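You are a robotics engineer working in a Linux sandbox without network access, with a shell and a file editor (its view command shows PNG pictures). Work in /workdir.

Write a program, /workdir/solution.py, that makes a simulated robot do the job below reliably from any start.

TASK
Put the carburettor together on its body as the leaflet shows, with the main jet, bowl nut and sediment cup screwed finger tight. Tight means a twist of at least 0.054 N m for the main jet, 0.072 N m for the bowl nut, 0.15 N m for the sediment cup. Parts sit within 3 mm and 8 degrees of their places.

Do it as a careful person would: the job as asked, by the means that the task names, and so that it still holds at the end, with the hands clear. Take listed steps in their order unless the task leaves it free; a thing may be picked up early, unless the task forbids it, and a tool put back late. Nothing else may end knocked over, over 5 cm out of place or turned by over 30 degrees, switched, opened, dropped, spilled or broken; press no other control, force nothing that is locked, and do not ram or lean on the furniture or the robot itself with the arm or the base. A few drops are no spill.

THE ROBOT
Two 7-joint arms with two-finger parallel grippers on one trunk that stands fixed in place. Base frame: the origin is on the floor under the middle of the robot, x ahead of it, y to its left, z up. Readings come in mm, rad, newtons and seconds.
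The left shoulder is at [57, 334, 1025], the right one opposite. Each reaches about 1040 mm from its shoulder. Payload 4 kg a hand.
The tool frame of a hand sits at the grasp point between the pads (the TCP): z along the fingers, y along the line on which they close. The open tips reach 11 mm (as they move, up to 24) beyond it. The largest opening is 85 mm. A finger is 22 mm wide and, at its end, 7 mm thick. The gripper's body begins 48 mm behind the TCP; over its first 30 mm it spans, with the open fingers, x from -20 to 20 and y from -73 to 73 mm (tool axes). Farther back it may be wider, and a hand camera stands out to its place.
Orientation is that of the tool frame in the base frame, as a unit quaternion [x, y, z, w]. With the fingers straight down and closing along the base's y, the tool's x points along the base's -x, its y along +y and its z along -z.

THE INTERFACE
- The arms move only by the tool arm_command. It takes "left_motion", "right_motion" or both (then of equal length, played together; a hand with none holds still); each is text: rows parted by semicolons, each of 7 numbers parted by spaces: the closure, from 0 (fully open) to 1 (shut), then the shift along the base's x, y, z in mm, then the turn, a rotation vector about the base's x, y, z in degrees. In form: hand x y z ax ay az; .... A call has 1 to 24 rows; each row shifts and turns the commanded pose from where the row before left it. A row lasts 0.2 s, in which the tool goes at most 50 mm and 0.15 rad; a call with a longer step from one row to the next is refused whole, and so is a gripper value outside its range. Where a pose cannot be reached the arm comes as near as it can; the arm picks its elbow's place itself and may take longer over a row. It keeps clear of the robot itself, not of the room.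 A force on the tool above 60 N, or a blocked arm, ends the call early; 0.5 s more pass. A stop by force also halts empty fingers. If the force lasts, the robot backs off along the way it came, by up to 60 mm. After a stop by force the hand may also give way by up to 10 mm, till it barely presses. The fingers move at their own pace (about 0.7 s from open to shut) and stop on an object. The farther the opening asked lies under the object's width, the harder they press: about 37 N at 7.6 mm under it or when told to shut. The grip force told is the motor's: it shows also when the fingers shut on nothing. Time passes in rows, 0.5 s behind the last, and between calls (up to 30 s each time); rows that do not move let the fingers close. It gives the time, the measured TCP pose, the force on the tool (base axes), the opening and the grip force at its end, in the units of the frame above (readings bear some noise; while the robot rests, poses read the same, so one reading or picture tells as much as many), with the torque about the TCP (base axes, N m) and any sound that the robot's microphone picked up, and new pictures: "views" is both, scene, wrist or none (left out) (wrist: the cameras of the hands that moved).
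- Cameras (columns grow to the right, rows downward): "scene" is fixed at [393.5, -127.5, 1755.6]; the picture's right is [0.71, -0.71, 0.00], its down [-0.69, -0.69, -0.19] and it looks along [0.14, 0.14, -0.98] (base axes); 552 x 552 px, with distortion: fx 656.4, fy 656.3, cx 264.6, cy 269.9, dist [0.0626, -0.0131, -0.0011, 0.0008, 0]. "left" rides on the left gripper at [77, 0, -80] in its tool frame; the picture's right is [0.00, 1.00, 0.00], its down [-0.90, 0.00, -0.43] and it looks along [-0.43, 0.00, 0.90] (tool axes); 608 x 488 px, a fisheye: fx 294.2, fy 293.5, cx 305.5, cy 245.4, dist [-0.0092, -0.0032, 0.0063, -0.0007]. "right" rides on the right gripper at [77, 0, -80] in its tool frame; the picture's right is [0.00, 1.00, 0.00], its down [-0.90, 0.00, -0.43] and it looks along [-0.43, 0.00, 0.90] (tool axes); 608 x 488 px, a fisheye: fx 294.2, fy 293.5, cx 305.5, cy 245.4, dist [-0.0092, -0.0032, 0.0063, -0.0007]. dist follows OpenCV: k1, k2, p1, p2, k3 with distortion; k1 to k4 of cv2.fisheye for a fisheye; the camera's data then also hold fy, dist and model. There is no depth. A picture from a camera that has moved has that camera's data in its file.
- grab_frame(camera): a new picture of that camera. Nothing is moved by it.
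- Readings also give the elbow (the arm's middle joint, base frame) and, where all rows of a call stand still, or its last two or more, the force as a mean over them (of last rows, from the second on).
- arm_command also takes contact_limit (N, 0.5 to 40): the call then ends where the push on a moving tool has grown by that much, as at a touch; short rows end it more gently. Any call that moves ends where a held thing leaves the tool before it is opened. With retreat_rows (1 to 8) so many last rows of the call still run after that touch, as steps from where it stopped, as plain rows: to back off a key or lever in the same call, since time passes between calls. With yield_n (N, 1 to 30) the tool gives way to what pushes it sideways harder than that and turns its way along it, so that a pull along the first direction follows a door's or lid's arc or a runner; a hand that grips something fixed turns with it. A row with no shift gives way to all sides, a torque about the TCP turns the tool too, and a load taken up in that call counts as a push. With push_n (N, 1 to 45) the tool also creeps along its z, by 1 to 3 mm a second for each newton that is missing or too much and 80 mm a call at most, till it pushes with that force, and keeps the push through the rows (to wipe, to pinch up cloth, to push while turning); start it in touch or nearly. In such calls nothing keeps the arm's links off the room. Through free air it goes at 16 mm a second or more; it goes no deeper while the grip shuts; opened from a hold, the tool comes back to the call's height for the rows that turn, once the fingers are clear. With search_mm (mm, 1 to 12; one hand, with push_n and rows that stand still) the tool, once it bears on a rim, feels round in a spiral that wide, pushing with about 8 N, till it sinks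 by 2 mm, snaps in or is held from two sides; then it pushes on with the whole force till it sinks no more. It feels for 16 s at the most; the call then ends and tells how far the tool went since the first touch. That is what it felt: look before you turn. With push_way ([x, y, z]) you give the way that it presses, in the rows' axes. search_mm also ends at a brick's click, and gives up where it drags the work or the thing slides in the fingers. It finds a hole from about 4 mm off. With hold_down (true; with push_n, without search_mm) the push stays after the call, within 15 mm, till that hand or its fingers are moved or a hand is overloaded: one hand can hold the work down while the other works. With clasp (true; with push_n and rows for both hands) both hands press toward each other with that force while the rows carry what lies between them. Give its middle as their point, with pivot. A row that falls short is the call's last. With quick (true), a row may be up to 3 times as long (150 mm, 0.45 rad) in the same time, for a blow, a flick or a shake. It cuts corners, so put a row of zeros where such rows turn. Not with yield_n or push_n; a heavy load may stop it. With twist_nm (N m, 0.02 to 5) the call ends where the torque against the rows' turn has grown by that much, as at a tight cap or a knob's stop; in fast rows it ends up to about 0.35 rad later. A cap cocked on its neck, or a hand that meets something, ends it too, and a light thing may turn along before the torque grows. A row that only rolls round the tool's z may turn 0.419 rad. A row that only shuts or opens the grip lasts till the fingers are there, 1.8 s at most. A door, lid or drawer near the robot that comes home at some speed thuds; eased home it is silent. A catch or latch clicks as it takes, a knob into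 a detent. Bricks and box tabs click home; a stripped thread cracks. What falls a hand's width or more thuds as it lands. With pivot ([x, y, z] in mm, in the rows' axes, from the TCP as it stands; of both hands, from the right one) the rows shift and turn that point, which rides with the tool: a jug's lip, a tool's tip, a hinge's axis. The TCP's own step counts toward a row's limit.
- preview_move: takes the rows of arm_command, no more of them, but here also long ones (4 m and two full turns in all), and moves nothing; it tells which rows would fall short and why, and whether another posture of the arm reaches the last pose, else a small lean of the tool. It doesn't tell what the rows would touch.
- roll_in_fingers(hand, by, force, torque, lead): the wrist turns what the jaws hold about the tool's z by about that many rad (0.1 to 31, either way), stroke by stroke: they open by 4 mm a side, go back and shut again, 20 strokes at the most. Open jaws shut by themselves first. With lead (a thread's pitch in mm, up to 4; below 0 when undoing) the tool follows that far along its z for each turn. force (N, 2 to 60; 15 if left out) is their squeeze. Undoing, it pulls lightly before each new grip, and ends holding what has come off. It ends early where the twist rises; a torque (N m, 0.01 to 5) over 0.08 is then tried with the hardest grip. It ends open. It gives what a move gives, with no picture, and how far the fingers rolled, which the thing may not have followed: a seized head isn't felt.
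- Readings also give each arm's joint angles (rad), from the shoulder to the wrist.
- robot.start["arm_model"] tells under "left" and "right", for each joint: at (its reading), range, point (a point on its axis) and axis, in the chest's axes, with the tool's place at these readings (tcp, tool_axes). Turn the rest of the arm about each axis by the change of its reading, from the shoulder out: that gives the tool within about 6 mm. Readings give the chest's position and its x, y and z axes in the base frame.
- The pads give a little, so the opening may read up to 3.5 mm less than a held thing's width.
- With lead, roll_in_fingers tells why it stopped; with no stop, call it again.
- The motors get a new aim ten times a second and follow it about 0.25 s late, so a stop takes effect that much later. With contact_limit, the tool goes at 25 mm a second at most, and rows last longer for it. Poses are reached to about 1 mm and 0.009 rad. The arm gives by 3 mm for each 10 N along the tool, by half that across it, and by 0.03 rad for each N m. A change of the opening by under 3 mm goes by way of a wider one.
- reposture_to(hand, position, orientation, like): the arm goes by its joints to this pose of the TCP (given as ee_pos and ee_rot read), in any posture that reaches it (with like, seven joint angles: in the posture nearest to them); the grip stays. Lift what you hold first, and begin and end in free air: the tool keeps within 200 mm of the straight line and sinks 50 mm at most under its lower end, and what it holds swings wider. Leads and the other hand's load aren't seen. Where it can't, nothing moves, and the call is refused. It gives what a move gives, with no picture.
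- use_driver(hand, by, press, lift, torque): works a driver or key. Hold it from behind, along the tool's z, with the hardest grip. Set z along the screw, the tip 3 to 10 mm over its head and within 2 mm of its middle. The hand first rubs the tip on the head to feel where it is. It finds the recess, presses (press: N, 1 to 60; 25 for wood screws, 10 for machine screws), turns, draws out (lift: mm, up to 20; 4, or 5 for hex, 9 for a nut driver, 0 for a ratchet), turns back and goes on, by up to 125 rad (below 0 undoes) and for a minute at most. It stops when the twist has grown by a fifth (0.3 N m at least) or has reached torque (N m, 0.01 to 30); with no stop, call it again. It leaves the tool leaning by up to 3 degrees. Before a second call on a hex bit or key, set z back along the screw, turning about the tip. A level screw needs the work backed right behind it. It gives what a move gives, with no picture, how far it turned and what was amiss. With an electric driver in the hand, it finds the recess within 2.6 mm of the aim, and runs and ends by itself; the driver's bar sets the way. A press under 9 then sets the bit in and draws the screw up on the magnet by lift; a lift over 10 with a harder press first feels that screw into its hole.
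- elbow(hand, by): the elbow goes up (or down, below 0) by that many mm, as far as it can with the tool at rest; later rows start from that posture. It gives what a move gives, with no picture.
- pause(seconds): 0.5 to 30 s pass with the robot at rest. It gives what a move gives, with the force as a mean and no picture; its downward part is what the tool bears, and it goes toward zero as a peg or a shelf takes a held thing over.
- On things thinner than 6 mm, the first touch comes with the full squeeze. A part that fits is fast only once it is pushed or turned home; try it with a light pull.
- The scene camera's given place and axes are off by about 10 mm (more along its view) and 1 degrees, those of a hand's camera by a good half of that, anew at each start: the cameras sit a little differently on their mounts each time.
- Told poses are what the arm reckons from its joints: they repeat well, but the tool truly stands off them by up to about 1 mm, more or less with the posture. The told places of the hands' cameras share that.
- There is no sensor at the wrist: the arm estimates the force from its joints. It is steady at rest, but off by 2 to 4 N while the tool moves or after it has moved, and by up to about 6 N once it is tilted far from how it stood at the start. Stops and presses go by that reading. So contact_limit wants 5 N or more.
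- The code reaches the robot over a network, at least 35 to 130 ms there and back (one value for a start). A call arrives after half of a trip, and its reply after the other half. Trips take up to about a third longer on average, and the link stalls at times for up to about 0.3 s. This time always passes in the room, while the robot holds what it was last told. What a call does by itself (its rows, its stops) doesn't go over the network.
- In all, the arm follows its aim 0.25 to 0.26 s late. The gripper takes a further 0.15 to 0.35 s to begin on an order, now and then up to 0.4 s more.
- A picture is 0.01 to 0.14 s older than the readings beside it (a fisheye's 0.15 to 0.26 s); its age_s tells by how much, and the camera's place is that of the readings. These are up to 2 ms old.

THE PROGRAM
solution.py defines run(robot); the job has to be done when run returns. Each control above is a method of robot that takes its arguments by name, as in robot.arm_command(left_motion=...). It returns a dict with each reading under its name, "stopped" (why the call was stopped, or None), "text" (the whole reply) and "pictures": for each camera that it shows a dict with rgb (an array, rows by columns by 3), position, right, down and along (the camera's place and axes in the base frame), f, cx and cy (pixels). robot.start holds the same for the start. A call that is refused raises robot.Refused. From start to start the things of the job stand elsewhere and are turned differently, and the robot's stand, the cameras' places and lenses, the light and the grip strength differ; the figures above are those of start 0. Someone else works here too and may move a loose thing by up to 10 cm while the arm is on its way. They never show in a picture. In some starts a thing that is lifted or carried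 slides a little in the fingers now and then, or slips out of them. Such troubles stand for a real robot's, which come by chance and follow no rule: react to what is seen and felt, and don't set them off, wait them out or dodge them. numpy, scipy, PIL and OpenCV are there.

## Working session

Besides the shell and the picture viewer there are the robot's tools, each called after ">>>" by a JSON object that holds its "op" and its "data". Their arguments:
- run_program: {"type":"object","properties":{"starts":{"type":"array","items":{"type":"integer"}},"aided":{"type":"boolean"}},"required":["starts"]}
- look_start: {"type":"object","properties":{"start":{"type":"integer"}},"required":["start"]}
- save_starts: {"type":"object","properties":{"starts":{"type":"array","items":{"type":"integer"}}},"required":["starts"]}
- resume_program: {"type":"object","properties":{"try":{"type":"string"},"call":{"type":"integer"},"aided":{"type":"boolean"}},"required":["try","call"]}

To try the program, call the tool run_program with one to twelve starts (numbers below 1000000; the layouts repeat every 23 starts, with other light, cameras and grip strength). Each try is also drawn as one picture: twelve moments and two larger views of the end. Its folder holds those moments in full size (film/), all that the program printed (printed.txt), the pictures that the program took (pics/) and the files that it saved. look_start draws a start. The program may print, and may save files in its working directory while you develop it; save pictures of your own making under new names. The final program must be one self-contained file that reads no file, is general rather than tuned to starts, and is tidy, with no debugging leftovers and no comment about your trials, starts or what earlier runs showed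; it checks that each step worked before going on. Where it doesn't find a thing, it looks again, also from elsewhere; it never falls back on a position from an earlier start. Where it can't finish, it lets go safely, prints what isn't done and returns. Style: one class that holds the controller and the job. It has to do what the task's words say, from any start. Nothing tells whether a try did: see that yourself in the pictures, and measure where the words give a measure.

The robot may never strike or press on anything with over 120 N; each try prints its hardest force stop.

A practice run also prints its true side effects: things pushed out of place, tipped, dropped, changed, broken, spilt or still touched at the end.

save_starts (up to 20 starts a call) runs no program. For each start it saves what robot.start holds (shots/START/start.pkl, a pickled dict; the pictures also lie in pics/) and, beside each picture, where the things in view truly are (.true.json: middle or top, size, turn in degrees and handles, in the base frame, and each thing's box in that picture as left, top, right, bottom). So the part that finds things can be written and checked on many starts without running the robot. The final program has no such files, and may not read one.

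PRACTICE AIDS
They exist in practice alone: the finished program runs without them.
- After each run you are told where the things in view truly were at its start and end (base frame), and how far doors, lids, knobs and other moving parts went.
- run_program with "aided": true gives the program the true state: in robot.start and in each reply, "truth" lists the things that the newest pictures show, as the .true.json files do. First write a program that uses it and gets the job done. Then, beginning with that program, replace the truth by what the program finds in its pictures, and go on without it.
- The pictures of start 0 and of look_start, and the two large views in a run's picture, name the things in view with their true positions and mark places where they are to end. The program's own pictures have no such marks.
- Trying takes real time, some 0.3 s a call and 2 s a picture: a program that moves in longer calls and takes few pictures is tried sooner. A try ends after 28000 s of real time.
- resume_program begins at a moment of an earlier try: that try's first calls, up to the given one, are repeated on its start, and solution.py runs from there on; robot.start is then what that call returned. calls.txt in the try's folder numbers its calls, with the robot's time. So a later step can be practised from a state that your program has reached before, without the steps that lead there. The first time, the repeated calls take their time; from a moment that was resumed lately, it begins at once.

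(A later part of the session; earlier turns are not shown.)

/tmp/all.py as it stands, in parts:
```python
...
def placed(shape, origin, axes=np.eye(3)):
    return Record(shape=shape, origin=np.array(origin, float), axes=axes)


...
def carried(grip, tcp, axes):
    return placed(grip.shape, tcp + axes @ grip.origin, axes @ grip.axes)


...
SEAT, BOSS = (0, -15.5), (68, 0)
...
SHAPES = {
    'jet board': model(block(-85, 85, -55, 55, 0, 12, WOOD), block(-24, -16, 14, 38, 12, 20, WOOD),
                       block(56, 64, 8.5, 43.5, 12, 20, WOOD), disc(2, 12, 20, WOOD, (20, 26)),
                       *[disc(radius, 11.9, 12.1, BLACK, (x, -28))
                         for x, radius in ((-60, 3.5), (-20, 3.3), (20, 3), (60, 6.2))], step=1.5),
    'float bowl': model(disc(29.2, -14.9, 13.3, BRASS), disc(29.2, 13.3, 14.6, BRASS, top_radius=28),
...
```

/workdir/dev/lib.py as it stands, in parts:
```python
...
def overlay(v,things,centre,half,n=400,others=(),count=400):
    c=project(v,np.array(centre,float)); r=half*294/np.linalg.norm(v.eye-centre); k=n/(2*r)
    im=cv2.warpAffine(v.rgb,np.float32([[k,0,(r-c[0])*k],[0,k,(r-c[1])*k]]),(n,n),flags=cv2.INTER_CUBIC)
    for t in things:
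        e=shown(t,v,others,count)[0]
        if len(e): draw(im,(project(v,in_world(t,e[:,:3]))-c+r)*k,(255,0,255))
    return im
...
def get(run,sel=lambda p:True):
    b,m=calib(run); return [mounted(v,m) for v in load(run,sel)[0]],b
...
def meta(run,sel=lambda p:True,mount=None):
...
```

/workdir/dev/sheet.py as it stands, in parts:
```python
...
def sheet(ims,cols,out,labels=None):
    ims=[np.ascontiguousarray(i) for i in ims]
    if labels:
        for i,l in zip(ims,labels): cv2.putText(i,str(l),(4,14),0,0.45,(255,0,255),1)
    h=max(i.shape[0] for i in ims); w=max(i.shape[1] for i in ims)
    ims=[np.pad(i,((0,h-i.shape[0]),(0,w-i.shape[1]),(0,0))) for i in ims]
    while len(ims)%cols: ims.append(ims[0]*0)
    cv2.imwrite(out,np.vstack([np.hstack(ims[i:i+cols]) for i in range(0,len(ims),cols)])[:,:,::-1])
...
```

```bash
cd /workdir; head -14 /tmp/load.txt; cat > dev/sum.sh <<'EOF'
#!/bin/bash
# short digest of runs
for r in "$@"; do echo "== $r $(head -1 $r/log.txt) $(tail -1 $r/log.txt)"; awk '/= survey/,0' $r/log.txt | awk '
/^CHECKPOINT/ {sub(/CHECKPOINT /,""); sub(/ cpu.*/,""); printf "\n%s:", $0; next}
/^= survey/ {sub(/.*table/,"table"); printf "%s", $0; next}
/^= fit/ {f=$3; next}
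/^= choose_grasp/ {match($0,/cost [a-z0-9]+ direct [A-Za-z]+/); s=substr($0,RSTART+5,RLENGTH-5); sub(/ direct True/,"",s); sub(/ direct False/,"R",s); printf " [%s c%s]", f, s; next}
/^= see_grip/ {match($0,/merit -?[0-9.]+/); printf " g%s", substr($0,RSTART+6,RLENGTH-6); next}
/^= bears/ {printf " short%s", $NF; next}
/^SEAT/ {match($0,/-?[0-9.]+ stuck -?[0-9.]+/); s=substr($0,RSTART,RLENGTH); sub(/ stuck /,"/",s); printf " S%s", s; next}
/^= roll/ {printf " roll:%s", ($0~/twist/)?"twist":($0~/too hard/)?"hard"$(NF-2):$0; next}
/^= tighten/ {printf " T:%s", $NF; next}
/^= touch/ {printf " h%s", $NF; next}
/^> look_over/ {printf " o"; next}
/^   #.*(heard|stopped in row.*(60|blocked|left the))/ {match($0,/(heard|stopped).*/); printf " <%s %s>", $1, substr($0,RSTART,60); next}
/^(   #|>|END|= )/ {next}
{printf " !!%s!!", $0}'; echo; done
EOF
chmod +x dev/sum.sh; dev/sum.sh runs/032_*
```

```text
00:39:16
 00:39:16 up  6:43,  0 users,  load average: 0.48, 0.82, 0.49
%CPU COMMAND
 0.3 python3.13
 0.2 process_api
 0.2 kdamond.0
 0.0 kworker/0:2-events
00:40:16
 00:40:16 up  6:44,  0 users,  load average: 0.42, 0.73, 0.48
%CPU COMMAND
10.8 python3.13
10.7 python3.13
10.2 python3.13
 9.2 python3.13
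== runs/032_start0 BEGIN 00:39:33 END cpu 181 real 1999
table 739.96 missing []
emulsion tube 49: [0.39 c2] g0.24 g0.12 g0.10 S0.75/-1.00
main jet 84: [0.34 c2] g0.21 g0.17 g0.17 roll:twist T:True h0.06
float needle 130: [0.38 c1] g0.31 g0.23 g0.12 S0.27/0.26 S0.28/0.33
float 170: [0.60 c65R] g0.53 [0.48 c3] g0.53 g0.50 g0.50 S0.56/0.61 S0.51/0.52
hinge pin 229: [0.22 c0] g0.46 g0.37 g0.38 S0.25/0.26 S0.23/0.23
bowl seal 264: [0.62 c17] g0.48 g0.38 g0.41 S0.55/0.55 S0.52/0.51
float bowl 299: [0.41 c2] g0.31 g0.32 g0.33 S0.43/0.46 S0.42/0.41
fibre washer 335: [0.54 c1] g0.41 g0.36 g0.29 S0.57/0.58 S0.50/0.50
bowl nut 376: [0.41 c2] g0.49 g0.33 g0.27 roll:twist T:True h-0.14
fuel strainer 437: [0.30 c131R] [0.30 c125R] g0.25 [0.32 c112R] [0.32 c42R] g0.24 [0.38 c4] g0.37 g0.31 g0.34 S0.40/0.40 S0.39/0.38
cup seal 522: [0.61 c0] g0.57 g0.51 g0.47 S0.48/0.46 S0.45/0.42
sediment cup 566: [0.55 c55R] g0.33 [0.40 c6] g0.33 g0.19 g0.18 roll:twist T:True h0.18 !!The carburettor is together.!!
== runs/032_start15 BEGIN 00:39:32 END cpu 295 real 1052
table 739.96 missing ['bowl seal']
emulsion tube 51: [0.40 c0] g0.19 g0.22 !!emulsion tube: it has slid in the fingers!! [0.32 c112R] [0.32 c46R] g0.21 [0.32 c61R] [0.32 c45R] g0.19 [0.41 c0] g0.25 g0.24 g0.20 S0.88/-1.00
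main jet 168: [0.26 c130R] !!main jet: the fingers missed it!! [0.24 c128R] !!main jet: the fingers met something!! o o o o [0.19 c1] !!main jet: the fingers met something!! [0.20 c2] !!main jet: the fingers met something!! [0.20 c2] !!main jet: the fingers met something!! o [0.20 c2] !!main jet: it has been moved!!
== runs/032_start16 BEGIN 00:39:35 END cpu 430 real 2670
table 739.66 missing []
emulsion tube 49: [0.36 c0] g0.22 g0.22 g0.24 short8.9 g0.20 short8.9 g0.19 short8.8 g0.25 S0.88/-1.00
main jet 105: [0.31 c1] g0.27 g0.24 g0.21 short0.1 roll:twist T:True h0.40
float needle 156: [0.35 c0] g0.26 g0.33 g0.12 S0.21/0.25 S0.24/0.22
float 193: [0.50 c18] g0.48 g0.44 g0.43 short-0.0 S0.54/0.55 S0.52/0.52
hinge pin 231: [0.19 c3] g0.57 g0.39 g0.41 short0.5 S0.25/0.23 S0.21/0.22
bowl seal 269: [0.65 c16] g0.41 !!bowl seal: it has slid in the fingers!! o o o o o o o o o o o o o o o o o o o [0.72 c3] g0.58 g0.55 g0.61 S0.57/0.57 S0.54/0.55
float bowl 409: [0.41 c0] g0.35 g0.29 g0.27 short0.4 S0.45/0.46 S0.43/0.39
fibre washer 447: [0.56 c1] g0.44 g0.40 g0.36 S0.56/0.57 S0.55/0.55
bowl nut 482: [0.35 c148R] [0.35 c138R] g0.20 [0.33 c58R] [0.33 c58R] g0.34 <#525 stopped in row 17 (right hand): the held thing left the tool> !!bowl nut: it slipped out of the fingers!! o [0.30 c57R] [0.30 c53R] g0.49 [0.39 c0] g0.40 !!bowl nut: it has slid in the fingers!! [0.40 c1] g0.30 g0.37 g0.30 short0.1 roll:twist T:True h-0.40
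fuel strainer 648: [0.39 c0] g0.29 g0.30 g0.31 short0.0 S0.36/0.34 S0.35/0.36
cup seal 687: [0.61 c0] g0.56 g0.54 g0.49 S0.49/0.49 S0.40/0.45
sediment cup 738: [0.41 c1] g0.26 g0.22 g0.22 short0.3 roll:twist T:True h0.20 !!The carburettor is together.!!
== runs/032_start9 BEGIN 00:39:34 END cpu 202 real 1933
table 740.26 missing []
emulsion tube 49: [0.21 c56R] [0.21 c113R] g0.13 [0.35 c0] g0.26 g0.14 g0.14 S0.82/-1.00
main jet 114: [0.31 c1] g0.25 g0.20 g0.18 short0.7 roll:twist T:True h0.30
float needle 159: [0.35 c44R] g0.32 [0.37 c0] g0.36 g0.19 g0.12 S0.26/0.30 S0.26/0.27
float 220: [0.48 c6] g0.55 g0.55 g0.56 S0.50/0.49 S0.50/0.50
hinge pin 256: [0.26 c1] g0.35 g0.39 g0.43 short-0.0 S0.18/0.27 S0.18/0.25
bowl seal 291: [0.65 c16] g0.54 g0.58 g0.57 S0.56/0.57 S0.54/0.52
float bowl 326: [0.44 c0] g0.35 g0.31 g0.33 S0.49/0.48 S0.45/0.43
fibre washer 365: [0.54 c1] g0.44 g0.35 g0.30 short0.5 S0.57/0.58 S0.55/0.55
bowl nut 403: [0.41 c1] g0.46 g0.39 g0.33 short0.4 roll:twist T:True h-0.30
fuel strainer 463: [0.37 c0] g0.30 g0.31 g0.27 short0.1 S0.36/0.39 S0.34/0.36
cup seal 499: [0.64 c0] g0.58 g0.52 g0.45 S0.51/0.50 S0.45/0.42
sediment cup 545: [0.33 c0] g0.23 g0.18 g0.18 roll:twist T:True h0.00 !!The carburettor is together.!!
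```

```bash
cd /workdir && awk '/CHECKPOINT emulsion/,0' runs/032_start15/log.txt | grep -v '^   #.*pause\|^> \|= fit -\|= fit 0.0' | sed 's/ F \[/ F[/; s/Tz [-0-9.]* //; s/stopped in row/stop/; s/(right hand): //; s/; the comm.*//' | cut -c1-150 | awk '/= choose/||/= see/||/SLID/||/^[a-z]/||/= fit/||/CHECK/||/stop/||/ cl /{print}' | head -90
```

```text
CHECKPOINT emulsion tube 51 cpu 153 real 373
= fit 0.40 emulsion tube at [341.35   4.85 749.74] tilt 0 | err [ 0.3 -0.1 -0.3] true tilt 0
= choose_grasp emulsion tube cost 0 direct True (array([ 0.  ,  0.  , 26.15]), array([50.,  0.]))
   #64 128 arm_c 9 cl [340.8   4.5 775.5] [45.1  0.1] F[1.5 0.7 1.6] g 16.8 0.0 
= see_grip [-0.91  0.05 26.06] [-1.3 -0. ] merit 0.19 emulsion tube at [340.86   4.19 775.24] tilt 1 | err [-1.1 -0.8 -0.8] true tilt 1
= see_grip [-0.94  0.05 26.06] [-2.3 -0.1] merit 0.22 emulsion tube at [ 454.94 -104.95  851.87] tilt 1 | err [-1.1  0.  -0.1] true tilt 1
   #75 141 arm_c 7 cl [ 457.7 -105.3  863.4] [-0.  -2.2] F[1.9 1.4 2.1] g 6.0 42.9 
= SLID [-0.43  0.05 29.57] [-21.6  -0.1] emulsion tube at [ 456.15 -105.17  833.87] tilt 20 | err [-0.9 -0.2 -4.1] true tilt 2
emulsion tube: it has slid in the fingers
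   #80 151 arm_c 17 cl [ 467.2 -273.1  774. ] [-80.7 -22.2] F[1.9 0.4 3.5] g 6.0 43.0 stop 16 the force on the tool changed by as much as was asked
= fit 0.32 emulsion tube at [ 468.24 -270.55  742.85] tilt 90 | err [ 0.2  0.4 -0.2] true tilt 90
= choose_grasp emulsion tube cost 112 direct False (array([ 2.  , -0.  , 24.15]), array([180., -90.]))
= choose_grasp emulsion tube cost 46 direct False (array([-6.85, -0.  , 25.68]), array([180., -40.]))
   #96 177 arm_c 9 cl [ 471.5 -285.3  763.8] [104.3  50.3] F[0.7 1.9 4.7] g 16.8 0.2 
= see_grip [-7.24  0.   24.87] [-36.9   0. ] merit 0.21 emulsion tube at [ 468.28 -270.98  767.21] tilt 90 | err [ 0.3  0.  -0.8] true tilt 90
   #105 193 arm_c 17 cl [ 465.4 -335.2  764.2] [91.3 49.8] F[1.6 1.4 4.7] g 6.0 42.4 stop 16 the force on the tool changed by as much as was asked
= fit 0.32 emulsion tube at [ 465.54 -320.15  742.83] tilt 90 | err [ 0.5 -0.1 -0.2] true tilt 90
= choose_grasp emulsion tube cost 61 direct False (array([-6.87,  0.  , 25.68]), array([180., -40.]))
= choose_grasp emulsion tube cost 45 direct False (array([-7.19,  0.  , 25.79]), array([-180.,  -35.]))
   #122 223 arm_c 9 cl [ 465.6 -337.1  762.7] [92.  54.9] F[1.4 3.9 3.1] g 17.2 0.1 
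= see_grip [-7.38  0.01 25.14] [-33.   0.] merit 0.19 emulsion tube at [ 465.08 -321.16  767.01] tilt 90 | err [ 0.1 -1.2 -1. ] true tilt 90
   #132 242 arm_c 17 cl [ 463.8 -361.7  766.8] [-91.7 -35.3] F[2.5 2.3 4.1] g 6.0 43.3 stop 15 the force on the tool changed by as much as was asked
= fit 0.41 emulsion tube at [ 465.06 -341.48  749.75] tilt 0 | err [ 0.1  0.5 -0.3] true tilt 0
= choose_grasp emulsion tube cost 0 direct True (array([ 0.  ,  0.  , 26.15]), array([0., 0.]))
   #147 264 arm_c 9 cl [ 465.5 -341.4  775.2] [ 2.8 -0.1] F[ 1.  -0.5  3.1] g 16.4 0.2 
= see_grip [-0.75  0.06 26.15] [-0.2 -0. ] merit 0.25 emulsion tube at [ 463.75 -341.7   774.66] tilt 0 | err [-0.3  0.3 -0.3] true tilt 1
= see_grip [-0.51  0.13 26.16] [ 0.7 -0.1] merit 0.24 emulsion tube at [ 454.79 -104.88  852.44] tilt 1 | err [-0.2  0.1 -0.6] true tilt 1
   #158 277 arm_c 8 cl [ 455.4 -104.3  863.5] [0.2 0.6] F[1.1 0.9 0.6] g 6.0 42.8 
= see_grip [-0.62  0.13 26.17] [ 0.1 -0.1] merit 0.20 emulsion tube at [ 455.14 -104.54  837.73] tilt 1 | err [-0.9  0.5 -0.3] true tilt 1
   #161 280 arm_c 4 cl [ 455.4 -105.2  857.4] [-0.5  0.3] F[0.2 0.2 1.8] g 6.0 42.8 
   #163 283 arm_c 6 cl [ 455.2 -105.1  845.9] [-0.3  0.2] F[0.6 0.9 2.6] g 6.0 43.2 
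CHECKPOINT main jet 168 cpu 164 real 603
= fit 0.26 main jet at [462.02 -18.07 746.17] tilt 104 | err [ 0.  -0.1  0.2] true tilt 107
= choose_grasp main jet cost 130 direct False (array([ 8.36,  0.  , 25.29]), array([ -0., 104.]))
   #181 315 arm_c 8 cl [464.9 -25.6 771.4] [112.7  -0.1] F[-2.7  1.9  2. ] g 23.2 0.0 
main jet: the fingers missed it
= fit 0.24 main jet at [461.2  -18.8  746.51] tilt 87 | err [0.2 0.2 0.5] true tilt 90
= choose_grasp main jet cost 128 direct False (array([ 4.5 ,  0.  , 23.99]), array([-1., 87.]))
   #198 348 arm_c 8 cl [462.6 -22.5 773.6] [112.4  -0.2] F[ 1.2 -0.1  1.4] g 22.8 0.1 stop 8 the force on the tool changed by as much as was asked
main jet: the fingers met something
= fit 0.15 main jet at [ 553.73 -435.15  753.96] tilt 0 | err [  92.7 -416.2    8. ] true tilt 90
= fit 0.10 main jet at [477.35  22.56 766.  ] tilt 0 | err [16.4 41.6 20. ] true tilt 90
= fit 0.16 main jet at [ 563.05 -426.9   745.56] tilt 106 | err [ 102.  -407.9   -0.4] true tilt 90
= fit 0.22 main jet at [ 591.46 -437.59  753.95] tilt 0 | err [ 130.5 -418.6    8. ] true tilt 90
= fit 0.21 main jet at [ 593.47 -437.    753.95] tilt 0 | err [ 132.5 -418.     8. ] true tilt 90
= fit 0.14 main jet at [ 566.79 -409.06  753.96] tilt 0 | err [ 105.8 -390.1    8. ] true tilt 90
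= fit 0.16 main jet at [ 585.36 -452.02  753.95] tilt 0 | err [ 124.4 -433.     8. ] true tilt 90
= fit 0.20 main jet at [ 582.61 -418.16  753.96] tilt 0 | err [ 121.6 -399.2    8. ] true tilt 90
= fit 0.10 main jet at [ 578.81 -405.42  753.96] tilt 0 | err [ 117.8 -386.4    8. ] true tilt 90
= fit 0.17 main jet at [ 593.9  -437.38  747.38] tilt 81 | err [ 132.9 -418.4    1.4] true tilt 90
= fit 0.13 main jet at [ 578.06 -434.95  746.12] tilt 104 | err [ 117.1 -415.9    0.1] true tilt 90
= fit 0.13 main jet at [ 561.73 -417.8   746.98] tilt 105 | err [ 100.7 -398.8    1. ] true tilt 90
= fit 0.15 main jet at [ 561.53 -426.59  745.88] tilt 107 | err [ 100.5 -407.6   -0.1] true tilt 90
= fit 0.19 main jet at [ 587.5  -435.5   745.78] tilt 114 | err [ 126.5 -416.5   -0.2] true tilt 90
= fit 0.15 main jet at [ 576.2  -417.22  745.95] tilt 111 | err [ 115.2 -398.2   -0.1] true tilt 90
= fit 0.19 main jet at [ 597.45 -429.9   746.31] tilt 106 | err [ 136.5 -410.9    0.3] true tilt 90
= fit 0.10 main jet at [ 579.3  -457.72  746.62] tilt 76 | err [ 118.3 -438.7    0.6] true tilt 90
= fit 0.19 main jet at [ 593.56 -429.13  753.95] tilt 0 | err [ 132.6 -410.1    8. ] true tilt 90
= choose_grasp main jet cost 1 direct True (array([ 0. ,  0. , 19.7]), array([-90.,   0.]))
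   #251 530 arm_c 14 cl [ 593.6 -429.3  793.8] [-37.   -0.3] F[0.  1.5 1.6] g 22.8 0.2 stop 7 the force on the tool changed by as much as was asked
main jet: the fingers met something
= fit 0.20 main jet at [ 586.43 -419.62  753.96] tilt 0 | err [ 125.4 -400.6    8. ] true tilt 90
= choose_grasp main jet cost 2 direct True (array([ 0. ,  0. , 19.7]), array([-150.,    0.]))
   #267 561 arm_c 14 cl [ 585.7 -419.2  794.1] [-102.3   -0.1] F[1.8 0.6 2.9] g 22.8 0.0 stop 6 the force on the tool changed by as much as was asked
main jet: the fingers met something
= fit 0.20 main jet at [ 584.48 -422.13  753.95] tilt 0 | err [ 123.5 -403.1    8. ] true tilt 90
= choose_grasp main jet cost 2 direct True (array([ 0. ,  0. , 19.7]), array([-150.,    0.]))
   #282 586 arm_c 14 cl [ 584.9 -422.8  794.2] [-109.    -0.4] F[ 0.2 -1.2  0.7] g 22.8 0.2 stop 6 the force on the tool changed by as much as was ask
main jet: the fingers met something
= fit 0.26 main jet at [ 582.05 -421.34  753.96] tilt 0 | err [ 121.1 -402.3    8. ] true tilt 90
= fit 0.25 main jet at [ 595.12 -424.02  753.96] tilt 0 | err [ 134.1 -405.     8. ] true tilt 90
= fit 0.17 main jet at [ 572.42 -408.79  753.95] tilt 0 | err [ 111.4 -389.8    8. ] true tilt 90
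= fit 0.19 main jet at [ 595.42 -433.93  745.85] tilt 105 | err [ 134.4 -414.9   -0.1] true tilt 90
= fit 0.20 main jet at [ 581.79 -417.95  753.95] tilt 0 | err [ 120.8 -399.     8. ] true tilt 90
= choose_grasp main jet cost 2 direct True (array([ 0. ,  0. , 19.7]), array([-90.,   0.]))
main jet: it has been moved
```

```bash
cd /workdir && awk '/CHECKPOINT emulsion/,/CHECKPOINT main/' runs/032_start16/log.txt | grep '^= \|SEAT' | cut -c1-170;  awk '/CHECKPOINT bowl seal/,/CHECKPOINT float bowl/' runs/032_start16/log.txt | grep -v '^   #.*pause\|^> \|= fit -\|= fit 0.0' | sed 's/Tz [-0-9.]* //; s/stopped in row/stop/; s/(right hand): //; s/; the comm.*//' | cut -c1-150 | awk 'NR>8 && NR<32 || /^= /' | head -60; awk '/CHECKPOINT bowl nut/,/CHECKPOINT fuel/' runs/032_start16/log.txt | grep '^= \|^[a-z]\|left the' | grep -v '= fit -\|= fit 0.0' | cut -c1-170
```

```text
= fit 0.36 emulsion tube at [ 340.23 -436.04  749.5 ] tilt 0 | err [ 0.2 -0.  -0.5] true tilt 0
= choose_grasp emulsion tube cost 0 direct True (array([ 0.  ,  0.  , 26.15]), array([-20.,   0.]))
= see_grip [ 0.37  0.05 26.  ] [ 0.3 -0. ] merit 0.22 emulsion tube at [ 340.03 -436.68  774.8 ] tilt 0 | err [-1.   0.3 -1.2] true tilt 1
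= see_grip [ 0.06  0.16 26.  ] [-0.5 -0. ] merit 0.22 emulsion tube at [ 454.57 -454.55  851.61] tilt 1 | err [-1.4  0.4 -1.4] true tilt 1
= see_grip [-0.28  0.44 25.99] [-2.8 -0. ] merit 0.24 emulsion tube at [ 454.31 -456.24  837.62] tilt 2 | err [-1.7 -0.2 -1.4] true tilt 1
= bears emulsion tube 89.6 short 8.9
= see_grip [-0.24  0.32 25.99] [-3.4 -0.1] merit 0.20 emulsion tube at [ 455.42 -455.22  831.85] tilt 1 | err [-1.6 -0.2 -1.1] true tilt 3
= bears emulsion tube 89.7 short 8.9
= see_grip [-0.21  0.29 25.99] [-3.5 -0.1] merit 0.19 emulsion tube at [ 454.94 -454.79  831.67] tilt 0 | err [-2.1  0.2 -0.3] true tilt 3
= bears emulsion tube 89.7 short 8.8
= see_grip [-0.23  0.49 25.99] [-3.4 -0.1] merit 0.25 emulsion tube at [ 455.72 -455.37  831.16] tilt 1 | err [-1.3 -0.4 -0.8] true tilt 4
SEAT emulsion tube 0.88 stuck -1.00 None | true (array([-0.01,  0.04,  0.34]), 0)
= fit 0.65 bowl seal at [ 343.1  -641.5   758.79] tilt 0 | err [ 0.1 -0.5 -0.2] true tilt 0
= choose_grasp bowl seal cost 16 direct True (array([-0.  , 26.95, 20.91]), array([-180.,    0.]))
   #279 543 arm_c 1  [ 369.7 -635.7  791.1] [-78.2  -0.1] F [-0.3  0.4  2.1] g 15.6 0.0 
   #282 546 arm_c 6 cl [ 368.9 -635.8  779.6] [-78.2   0.2] F [0.8 0.8 1.4] g 15.6 0.0 
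   #283 547 arm_c 1  [ 368.9 -635.8  779.5] [-78.2   0.2] F [1.  0.8 1.6] g 4.4 29.1 
   #285 550 arm_c 4  [ 368.9 -635.7  785.8] [-78.2   0.2] F [2.2 1.2 0.5] g 4.4 29.0 
   #286 551 arm_c 3  [ 369.2 -636.4  804.9] [-78.1   0.2] F [ 0.  -0.4  0.8] g 4.4 28.4 
= see_grip [-1.01 27.2  20.74] [-0.4  0. ] merit 0.41 bowl seal at [ 342.15 -640.95  783.7 ] tilt 1 | err [ 0.1  1.  -3.3] true tilt 4
   #289 556 arm_c 14  [ 456.3 -427.1  867.8] [0.1 0. ] F [1.  1.  1.8] g 4.4 28.5 
= SLID [ 0.26 27.26 16.58] [-0. -0.] bowl seal at [ 456.62 -454.53  851.66] tilt 0 | err [ 0.6 -0.5  1.7] true tilt 4
bowl seal: it has slid in the fingers
   #292 558 arm_c 4  [ 455.6 -427.1  893. ] [0.1 0. ] F [0.6 0.8 1.1] g 4.4 28.9 
   #293 564 arm_c 21  [ 484.5 -771.5  781.3] [-136.     0.2] F [0.8 0.4 2.4] g 4.4 28.2 
   #294 567 arm_c 17 cl [ 484.6 -771.3  763.7] [-136.5    0. ] F [0.8 0.1 1.9] g 4.4 28.5 stop 13 the force on the tool changed by as much as was aske
   #295 569 arm_c 1  [ 484.6 -771.3  763.9] [-136.4   -0.1] F [0.9 0.1 1.2] g 14.8 0.0 
   #296 570 arm_c 5  [ 484.  -771.1  793.9] [-136.4   -0.1] F [ 0.6  1.  -1.8] g 14.8 0.1 
   #297 572 arm_c 1  [ 484.  -771.2  793.8] [-136.4   -0.1] F [ 0.7  1.1 -1.3] g 60.0 0.1 
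   #298 574 arm_c 8  [ 465.5 -752.1  816.9] [-91.   -0.3] F [0.6 1.  1. ] g 60.0 0.0 
   #301 578 arm_c 14  [ 465.7 -751.2  817.7] [-0.9  0.1] F [0.1 0.6 0.7] g 60.0 0.0 
= fit 0.32 seal board at [ 342.93 -641.6   739.66] tilt 0 | err [-0.1 -0.6 -9.3] true tilt 0
   #304 584 arm_c 8  [ 446.8 -732.8  887.4] [-46.1  10.1] F [-0.4  0.5  1.4] g 60.0 0.1 
   #307 600 arm_c 4  [ 379.9 -770.5  888. ] [-54.2  10. ] F [2.2 1.3 0.1] g 60.0 0.1 
   #310 618 arm_c 5  [ 376.6 -643.9  887.2] [-45.    9.8] F [ 0.5 -0.5  1.4] g 60.0 0.0 
= fit 0.13 bowl seal at [ 431.28 -528.3   740.05] tilt 0 | err [  92.3  156.7 -134.9] true tilt 11
   #313 637 arm_c 17  [ 421.1 -534.3  808.7] [-148.1   -9.6] F [0.9 0.8 1.6] g 60.0 0.0 
= fit 0.12 bowl seal at [ 478.17 -517.39  740.06] tilt 0 | err [ 69.2 331.6  -0.9] true tilt 0
= fit 0.12 bowl seal at [ 478.26 -517.2   740.06] tilt 0 | err [ 69.3 331.8  -0.9] true tilt 0
= fit 0.22 bowl seal at [ 242.67 -440.03  740.06] tilt 0 | err [-166.3  409.    -0.9] true tilt 0
= fit 0.11 bowl seal at [ 222.07 -217.01  740.06] tilt 0 | err [-186.9  632.    -0.9] true tilt 0
= fit 0.11 bowl seal at [ 417.39 -850.55  740.06] tilt 0 | err [ 8.4 -1.5 -0.9] true tilt 0
= fit 0.14 bowl seal at [ 415.81 -850.24  740.06] tilt 0 | err [ 6.8 -1.2 -0.9] true tilt 0
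= fit 0.72 bowl seal at [ 409.25 -849.07  740.11] tilt 0 | err [ 0.2 -0.1 -0.9] true tilt 0
= choose_grasp bowl seal cost 3 direct True (array([  0.  , -26.95,  24.11]), array([-60.,   0.]))
= see_grip [ -1.56 -27.    23.75] [0.9 0.1] merit 0.58 bowl seal at [ 408.37 -847.45  764.75] tilt 1 | err [-0.6  1.6 -2.2] true tilt 2
= see_grip [ -1.76 -27.19  23.69] [1.6 0.5] merit 0.55 bowl seal at [ 454.88 -453.91  848.41] tilt 1 | err [-1.1  0.1 -2.6] true tilt 3
= see_grip [ -1.76 -27.42  23.63] [1.7 1. ] merit 0.61 bowl seal at [ 454.85 -455.38  833.11] tilt 1 | err [-1.2  0.6 -2.9] true tilt 3
= fit 0.35 bowl nut at [ 518.9  -547.95  746.67] tilt 90 | err [-0.1  0.  -0.3] true tilt 90
= choose_grasp bowl nut cost 148 direct False (array([-4.  ,  0.  , 24.18]), array([ -0., 105.]))
= choose_grasp bowl nut cost 138 direct False (array([-2.9, -0. , 23.4]), array([-180.,  -75.]))
= see_grip [-3.62 -0.07 25.55] [-55.3   0.2] merit 0.20 bowl nut at [ 518.28 -547.42  769.78] tilt 90 | err [-0.7 -0.4 -1.2] true tilt 90
= fit 0.33 bowl nut at [ 462.47 -611.92  746.62] tilt 90 | err [-0.5  0.1 -0.4] true tilt 90
= choose_grasp bowl nut cost 58 direct False (array([-3.83,  0.  , 24.18]), array([-0., 65.]))
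= choose_grasp bowl nut cost 58 direct False (array([-4.  , -0.  , 24.18]), array([-0., 70.]))
= see_grip [-4.59  0.16 23.8 ] [52.   0.2] merit 0.34 bowl nut at [ 462.53 -610.46  771.77] tilt 90 | err [-0.5  0.5 -0.2] true tilt 90
   #525 1098 arm_c 24  [ 418.6 -906.9  826.9] [-33.3  22.6] F [0.8 0.2 1.3] Tz 0.09 g 0.0 24.7 stopped in row 17 (right hand): the held thing left the tool; the commanded
bowl nut: it slipped out of the fingers
= fit 0.33 bowl nut at [ 371.64 -871.36  746.66] tilt 90 | err [-0.4 -0.4 -0.3] true tilt 90
= fit 0.25 bowl nut at [ 269.19 -958.83  746.64] tilt 90 | err [-102.8  -87.8   -0.4] true tilt 90
= fit 0.18 bowl nut at [ 277.26 -933.14  745.16] tilt 0 | err [-94.7 -62.1  -1.8] true tilt 90
= fit 0.11 bowl nut at [ 556.59 -955.7   746.66] tilt 90 | err [184.6 -84.7  -0.3] true tilt 90
= fit 0.30 bowl nut at [ 371.46 -871.3   746.65] tilt 90 | err [-0.5 -0.3 -0.3] true tilt 90
= choose_grasp bowl nut cost 57 direct False (array([-3.9 ,  0.  , 24.18]), array([ 0., 65.]))
= choose_grasp bowl nut cost 53 direct False (array([-4.05, -0.  , 24.18]), array([-180.,  -25.]))
= see_grip [-3.67  0.25 24.37] [-24.3  -0.2] merit 0.49 bowl nut at [ 370.56 -870.69  771.66] tilt 90 | err [-0.4  0.3 -0.3] true tilt 90
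= fit 0.39 bowl nut at [ 384.77 -851.75  745.17] tilt 0 | err [-0.2  0.2  0.2] true tilt 0
= choose_grasp bowl nut cost 0 direct True (array([ 0.  ,  0.  , 21.18]), array([-90.,   0.]))
= see_grip [-0.02  0.23 20.64] [-0.5  0. ] merit 0.40 bowl nut at [ 384.9  -851.91  770.26] tilt 0 | err [-0.1  0.1  0.3] true tilt 0
= SLID [-0.68  0.31 19.8 ] [-0.9  0.1] bowl nut at [ 453.48 -454.76  870.91] tilt 0 | err [-0.5  0.2 -1.1] true tilt 0
bowl nut: it has slid in the fingers
= fit 0.40 bowl nut at [ 444.03 -612.59  745.14] tilt 0 | err [ 0.  -0.6  0.1] true tilt 0
= choose_grasp bowl nut cost 1 direct True (array([ 0.  ,  0.  , 21.18]), array([-90.,   0.]))
= see_grip [-0.81  0.15 20.26] [0.2 0. ] merit 0.30 bowl nut at [ 442.95 -611.74  770.33] tilt 0 | err [-0.   0.3 -0.7] true tilt 0
= see_grip [-0.85  0.29 20.28] [0.2 0.1] merit 0.37 bowl nut at [ 455.55 -454.85  869.92] tilt 0 | err [-0.4  0.2 -1.1] true tilt 1
= see_grip [-0.84  0.36 20.3 ] [0.1 0.1] merit 0.30 bowl nut at [ 455.32 -455.2   856.1 ] tilt 0 | err [-0.7 -0.2  0.1] true tilt 0
= bears bowl nut 104.6 short 0.1
= roll ('bowl nut', 7.749999999999999)  the twist at the wrist rose to the torque asked for
= tighten bowl nut True
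= touch [  3.   -2.  105.5] -0.40
```

```bash
cd /workdir/dev; cat > t1.py <<'EOF'
from lib import *
ims=[]
for run in '032_start0','032_start15','032_start16','032_start9':
    V=meta(run,lambda p:p.get('held')=='emulsion tube')
    V=V[-3:] if run=='032_start9' else V[:3]
    for v in V:
        c=carried(placed(SHAPES[v.p['held']],*v.p['grip']),v.p['P'],v.p['R'])
        ims.append(overlay(v,[c],c.origin-3*Z,14,330,others=[c],count=70))
cv2.imwrite('/workdir/v/a.png',np.hstack([np.vstack(ims[i:i+3]) for i in range(0,12,3)])[:,:,::-1])
ims=[v.rgb for v in meta('032_start16',lambda p:p['n'] in (288,291,300,303,306,312))]
sheet(ims,3,'/workdir/v/b.png')
EOF
python3 t1.py; awk '/= survey/{exit} /= fit/{l[$4" "$5]=$0; if ($3>b[$4" "$5]) {b[$4" "$5]=$3; m[$4" "$5]=$0}} END{for(k in m) print m[k]}' ../runs/032_start15/log.txt | cut -c1-130
```

```text
= fit 0.30 float needle at [ 403.71 -234.33  749.95] tilt 0 | err [ 0.7  0.7 -0. ] true tilt 0
= fit 0.34 bowl nut at [348.54 167.49 745.46] tilt 0 | err [-0.5  0.5  0.5] true tilt 0
= fit 0.45 fuel strainer at [384.43 -75.24 750.95] tilt 0 | err [-0.6  0.8 -0. ] true tilt 0
= fit 0.23 hinge pin at [318.67 -34.4  754.94] tilt 0 | err [-1.3  0.6 -0.1] true tilt 15
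= fit 0.51 float at [549.35 187.89 747.79] tilt 0 | err [-0.6 -0.1 -0.2] true tilt 0
= fit 0.19 main jet at [461.72 -17.92 746.21] tilt 104 | err [-0.3  0.1  0.2] true tilt 107
= fit 0.31 emulsion tube at [341.38   5.09 749.75] tilt 0 | err [ 0.4  0.1 -0.3] true tilt 0
= fit 0.13 float bowl at [ 323.46 -223.43  754.95] tilt 0 | err [-250.5  214.6   -0.1] true tilt 0
= fit 0.23 seal board at [454.93 128.9  739.96] tilt 0 | err [133.9 356.9  -9. ] true tilt 0
= fit 0.47 sediment cup at [345.63 -97.21 756.45] tilt 0 | err [-0.4 -0.2  0.4] true tilt 0
= fit 0.55 fibre washer at [460.51 100.58 760.99] tilt 0 | err [-0.5  0.6 -0. ] true tilt 0
= fit 0.51 notched rest at [318.95 -34.56 739.96] tilt 0 | err [-0.   0.4 -7. ] true tilt 0
= fit 0.58 jet board at [433.64  81.71 740.  ] tilt 0 | err [ -0.4   0.7 -10. ] true tilt 0
= fit 0.61 cup seal at [457.39  20.92 760.99] tilt 0 | err [-0.6  0.9 -0. ] true tilt 0
```

View /workdir/v/a.png

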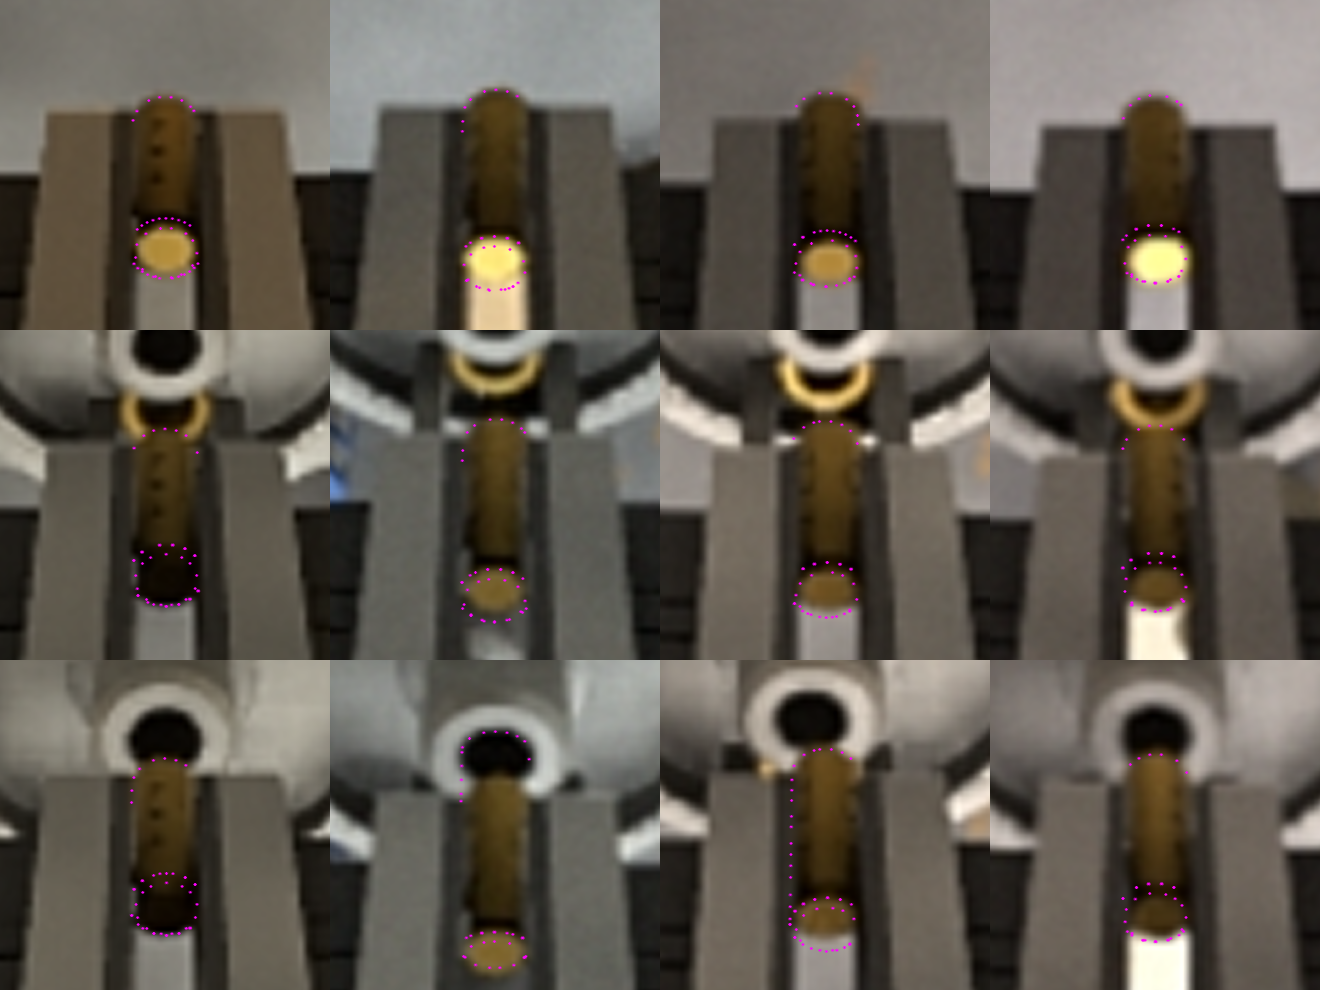

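View /workdir/v/b.png

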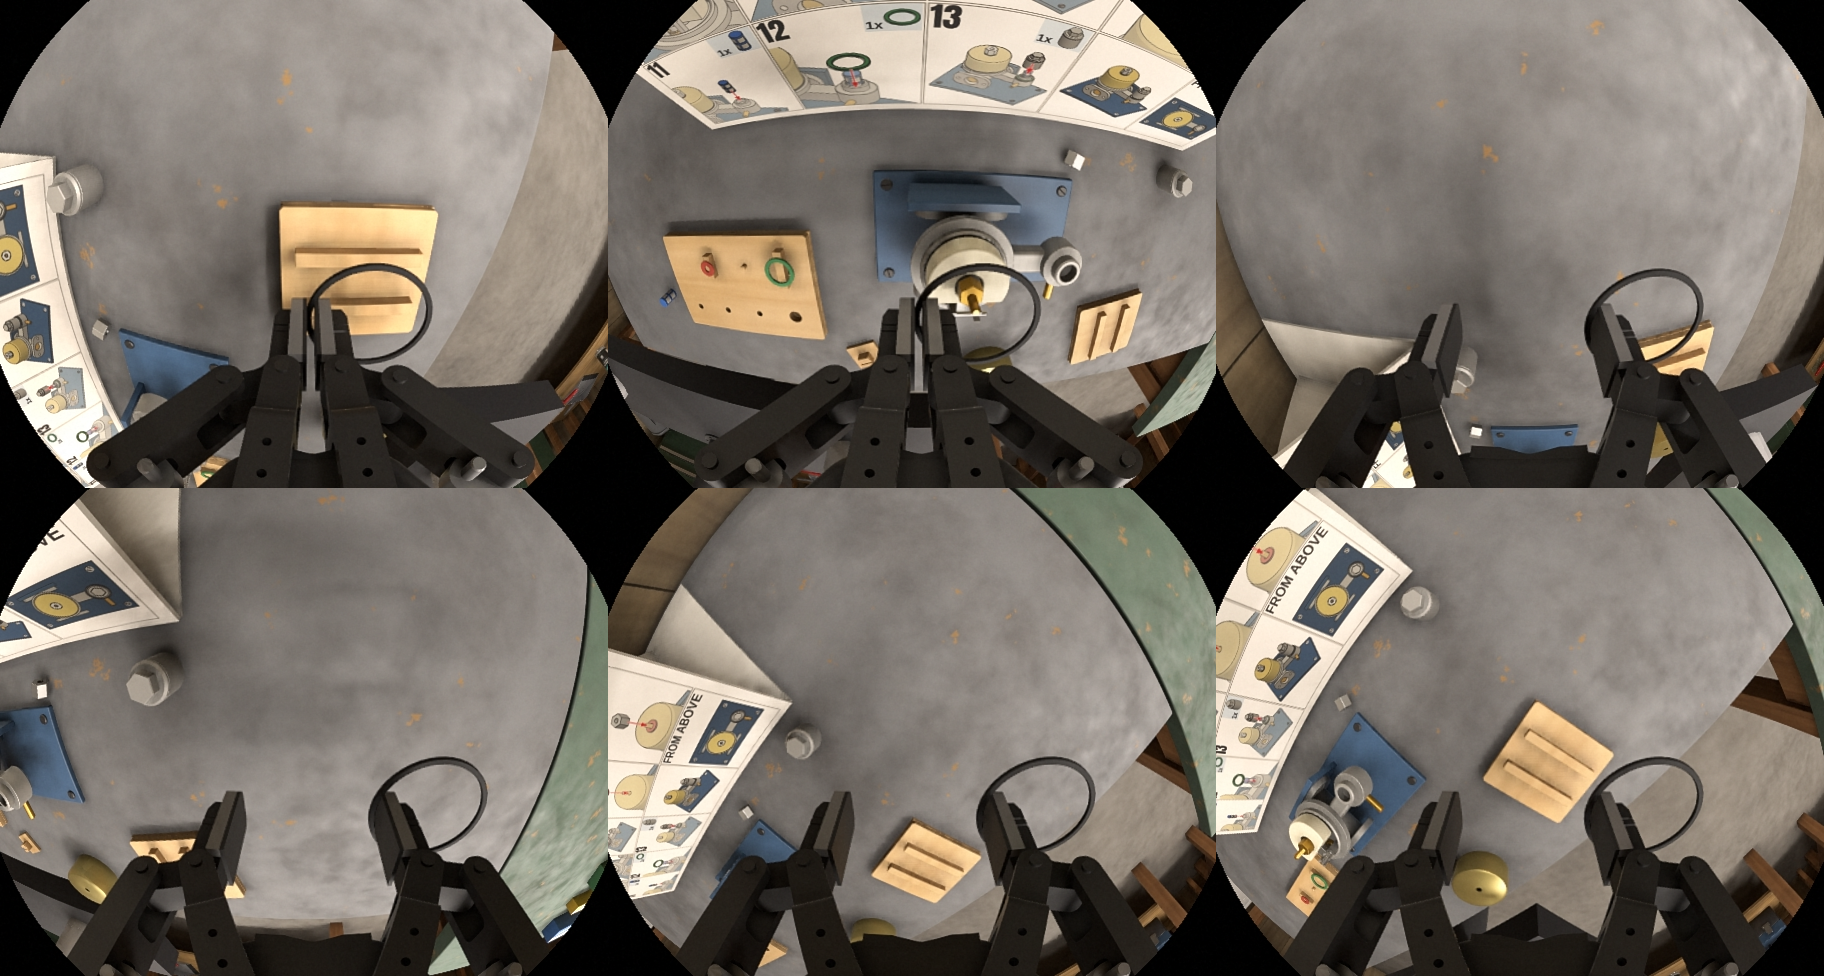

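```bash
cd /workdir/dev; grep -A3 '#181 \|#198 ' ../runs/032_start15/log.txt | cut -c1-130; grep -n 'heard' ../runs/032_start16/log.txt | cut -c1-200; cat > t1.py <<'EOF'
from lib import *
V=meta('032_start15',lambda p:168<p['n']<215 or 30<p['n']<52)
print([(v.n,v.p['stack'].split('/')[-2:]) for v in V])
J=[v for v in V if v.n>168]
ims=[overlay(v,[t for k,t in J[2].things.items() if k in('main jet','jet board','body')],np.array([462,-18,746]),45,440,count=200) for v in J[:6]]
sheet(ims,3,'/workdir/v/a.png')
sheet([v.rgb for v in V if v.n<52][-6:],3,'/workdir/v/b.png')
for v in meta('032_start16',lambda p:300<p['n']<390): 
    t=v.p['truth'].get('bowl seal'); print(v.n,t['centre'],t['tilt'],end=' | ')
EOF
python3 t1.py
```

```text
   #181 315 arm_c 8 cl [464.9 -25.6 771.4] [112.7  -0.1] F [-2.7  1.9  2. ] Tz 0.13 g 23.2 0.0 
   #182 316 arm_c 1  [466.6 -24.2 775.7] [113.1   0.3] F [ 0.5 -0.2  8. ] Tz 0.06 g 0.0 33.9 
   #183 317 pause 1  [466.6 -24.2 775.7] [113.1   0.3] F [ 0.4 -0.3  7.7] Tz 0.08 g 0.0 33.5 
main jet: the fingers missed it
--
   #198 348 arm_c 8 cl [462.6 -22.5 773.6] [112.4  -0.2] F [ 1.2 -0.1  1.4] Tz 0.05 g 22.8 0.1 stopped in row 8 (right hand): the 
main jet: the fingers met something
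> recover
   #199 349 arm_c 1  [463.3 -23.1 773.9] [111.9  -0.2] F [1.1 0.9 1.9] Tz -0.05 g 26.8 0.0 
[(39, ['survey', 'look_over']), (42, ['survey', 'look_over']), (45, ['survey', 'look_over']), (48, ['survey', 'look_over']), (51, ['survey', 'look_over']), (172, ['locate', 'look_closely']), (175, ['locate', 'look_closely']), (180, ['assemble', 'fetch']), (189, ['locate', 'look_closely']), (192, ['locate', 'look_closely']), (197, ['assemble', 'fetch']), (204, ['locate', 'look_over']), (207, ['locate', 'look_closely']), (211, ['locate', 'look_closely']), (214, ['locate', 'look_over'])]
303 [465.0, -807.0, 805.0] 4 | 306 [409.0, -773.0, 875.0] 11 | 309 [336.0, -805.0, 875.0] 11 | 312 [339.0, -685.0, 875.0] 11 | 315 [394.0, -486.0, 797.0] 13 | 319 [451.0, -580.0, 796.0] 8 | 322 [531.0, -811.0, 876.0] 7 | 325 [416.0, -917.0, 875.0] 7 | 328 [409.0, -849.0, 741.0] 0 | 331 [409.0, -849.0, 741.0] 0 | 334 [409.0, -849.0, 741.0] 0 | 337 [409.0, -849.0, 741.0] 0 | 340 [409.0, -849.0, 741.0] 0 | 343 [409.0, -849.0, 741.0] 0 | 346 [409.0, -849.0, 741.0] 0 | 349 [409.0, -849.0, 741.0] 0 | 352 [409.0, -849.0, 741.0] 0 | 355 [409.0, -849.0, 741.0] 0 | 358 [409.0, -849.0, 741.0] 0 | 361 [409.0, -849.0, 741.0] 0 | 364 [409.0, -849.0, 741.0] 0 | 368 [409.0, -849.0, 741.0] 0 | 371 [409.0, -849.0, 741.0] 0 | 374 [409.0, -849.0, 741.0] 0 | 377 [409.0, -849.0, 741.0] 0 | 380 [409.0, -849.0, 741.0] 0 | 385 [409.0, -849.0, 741.0] 0 | 
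```

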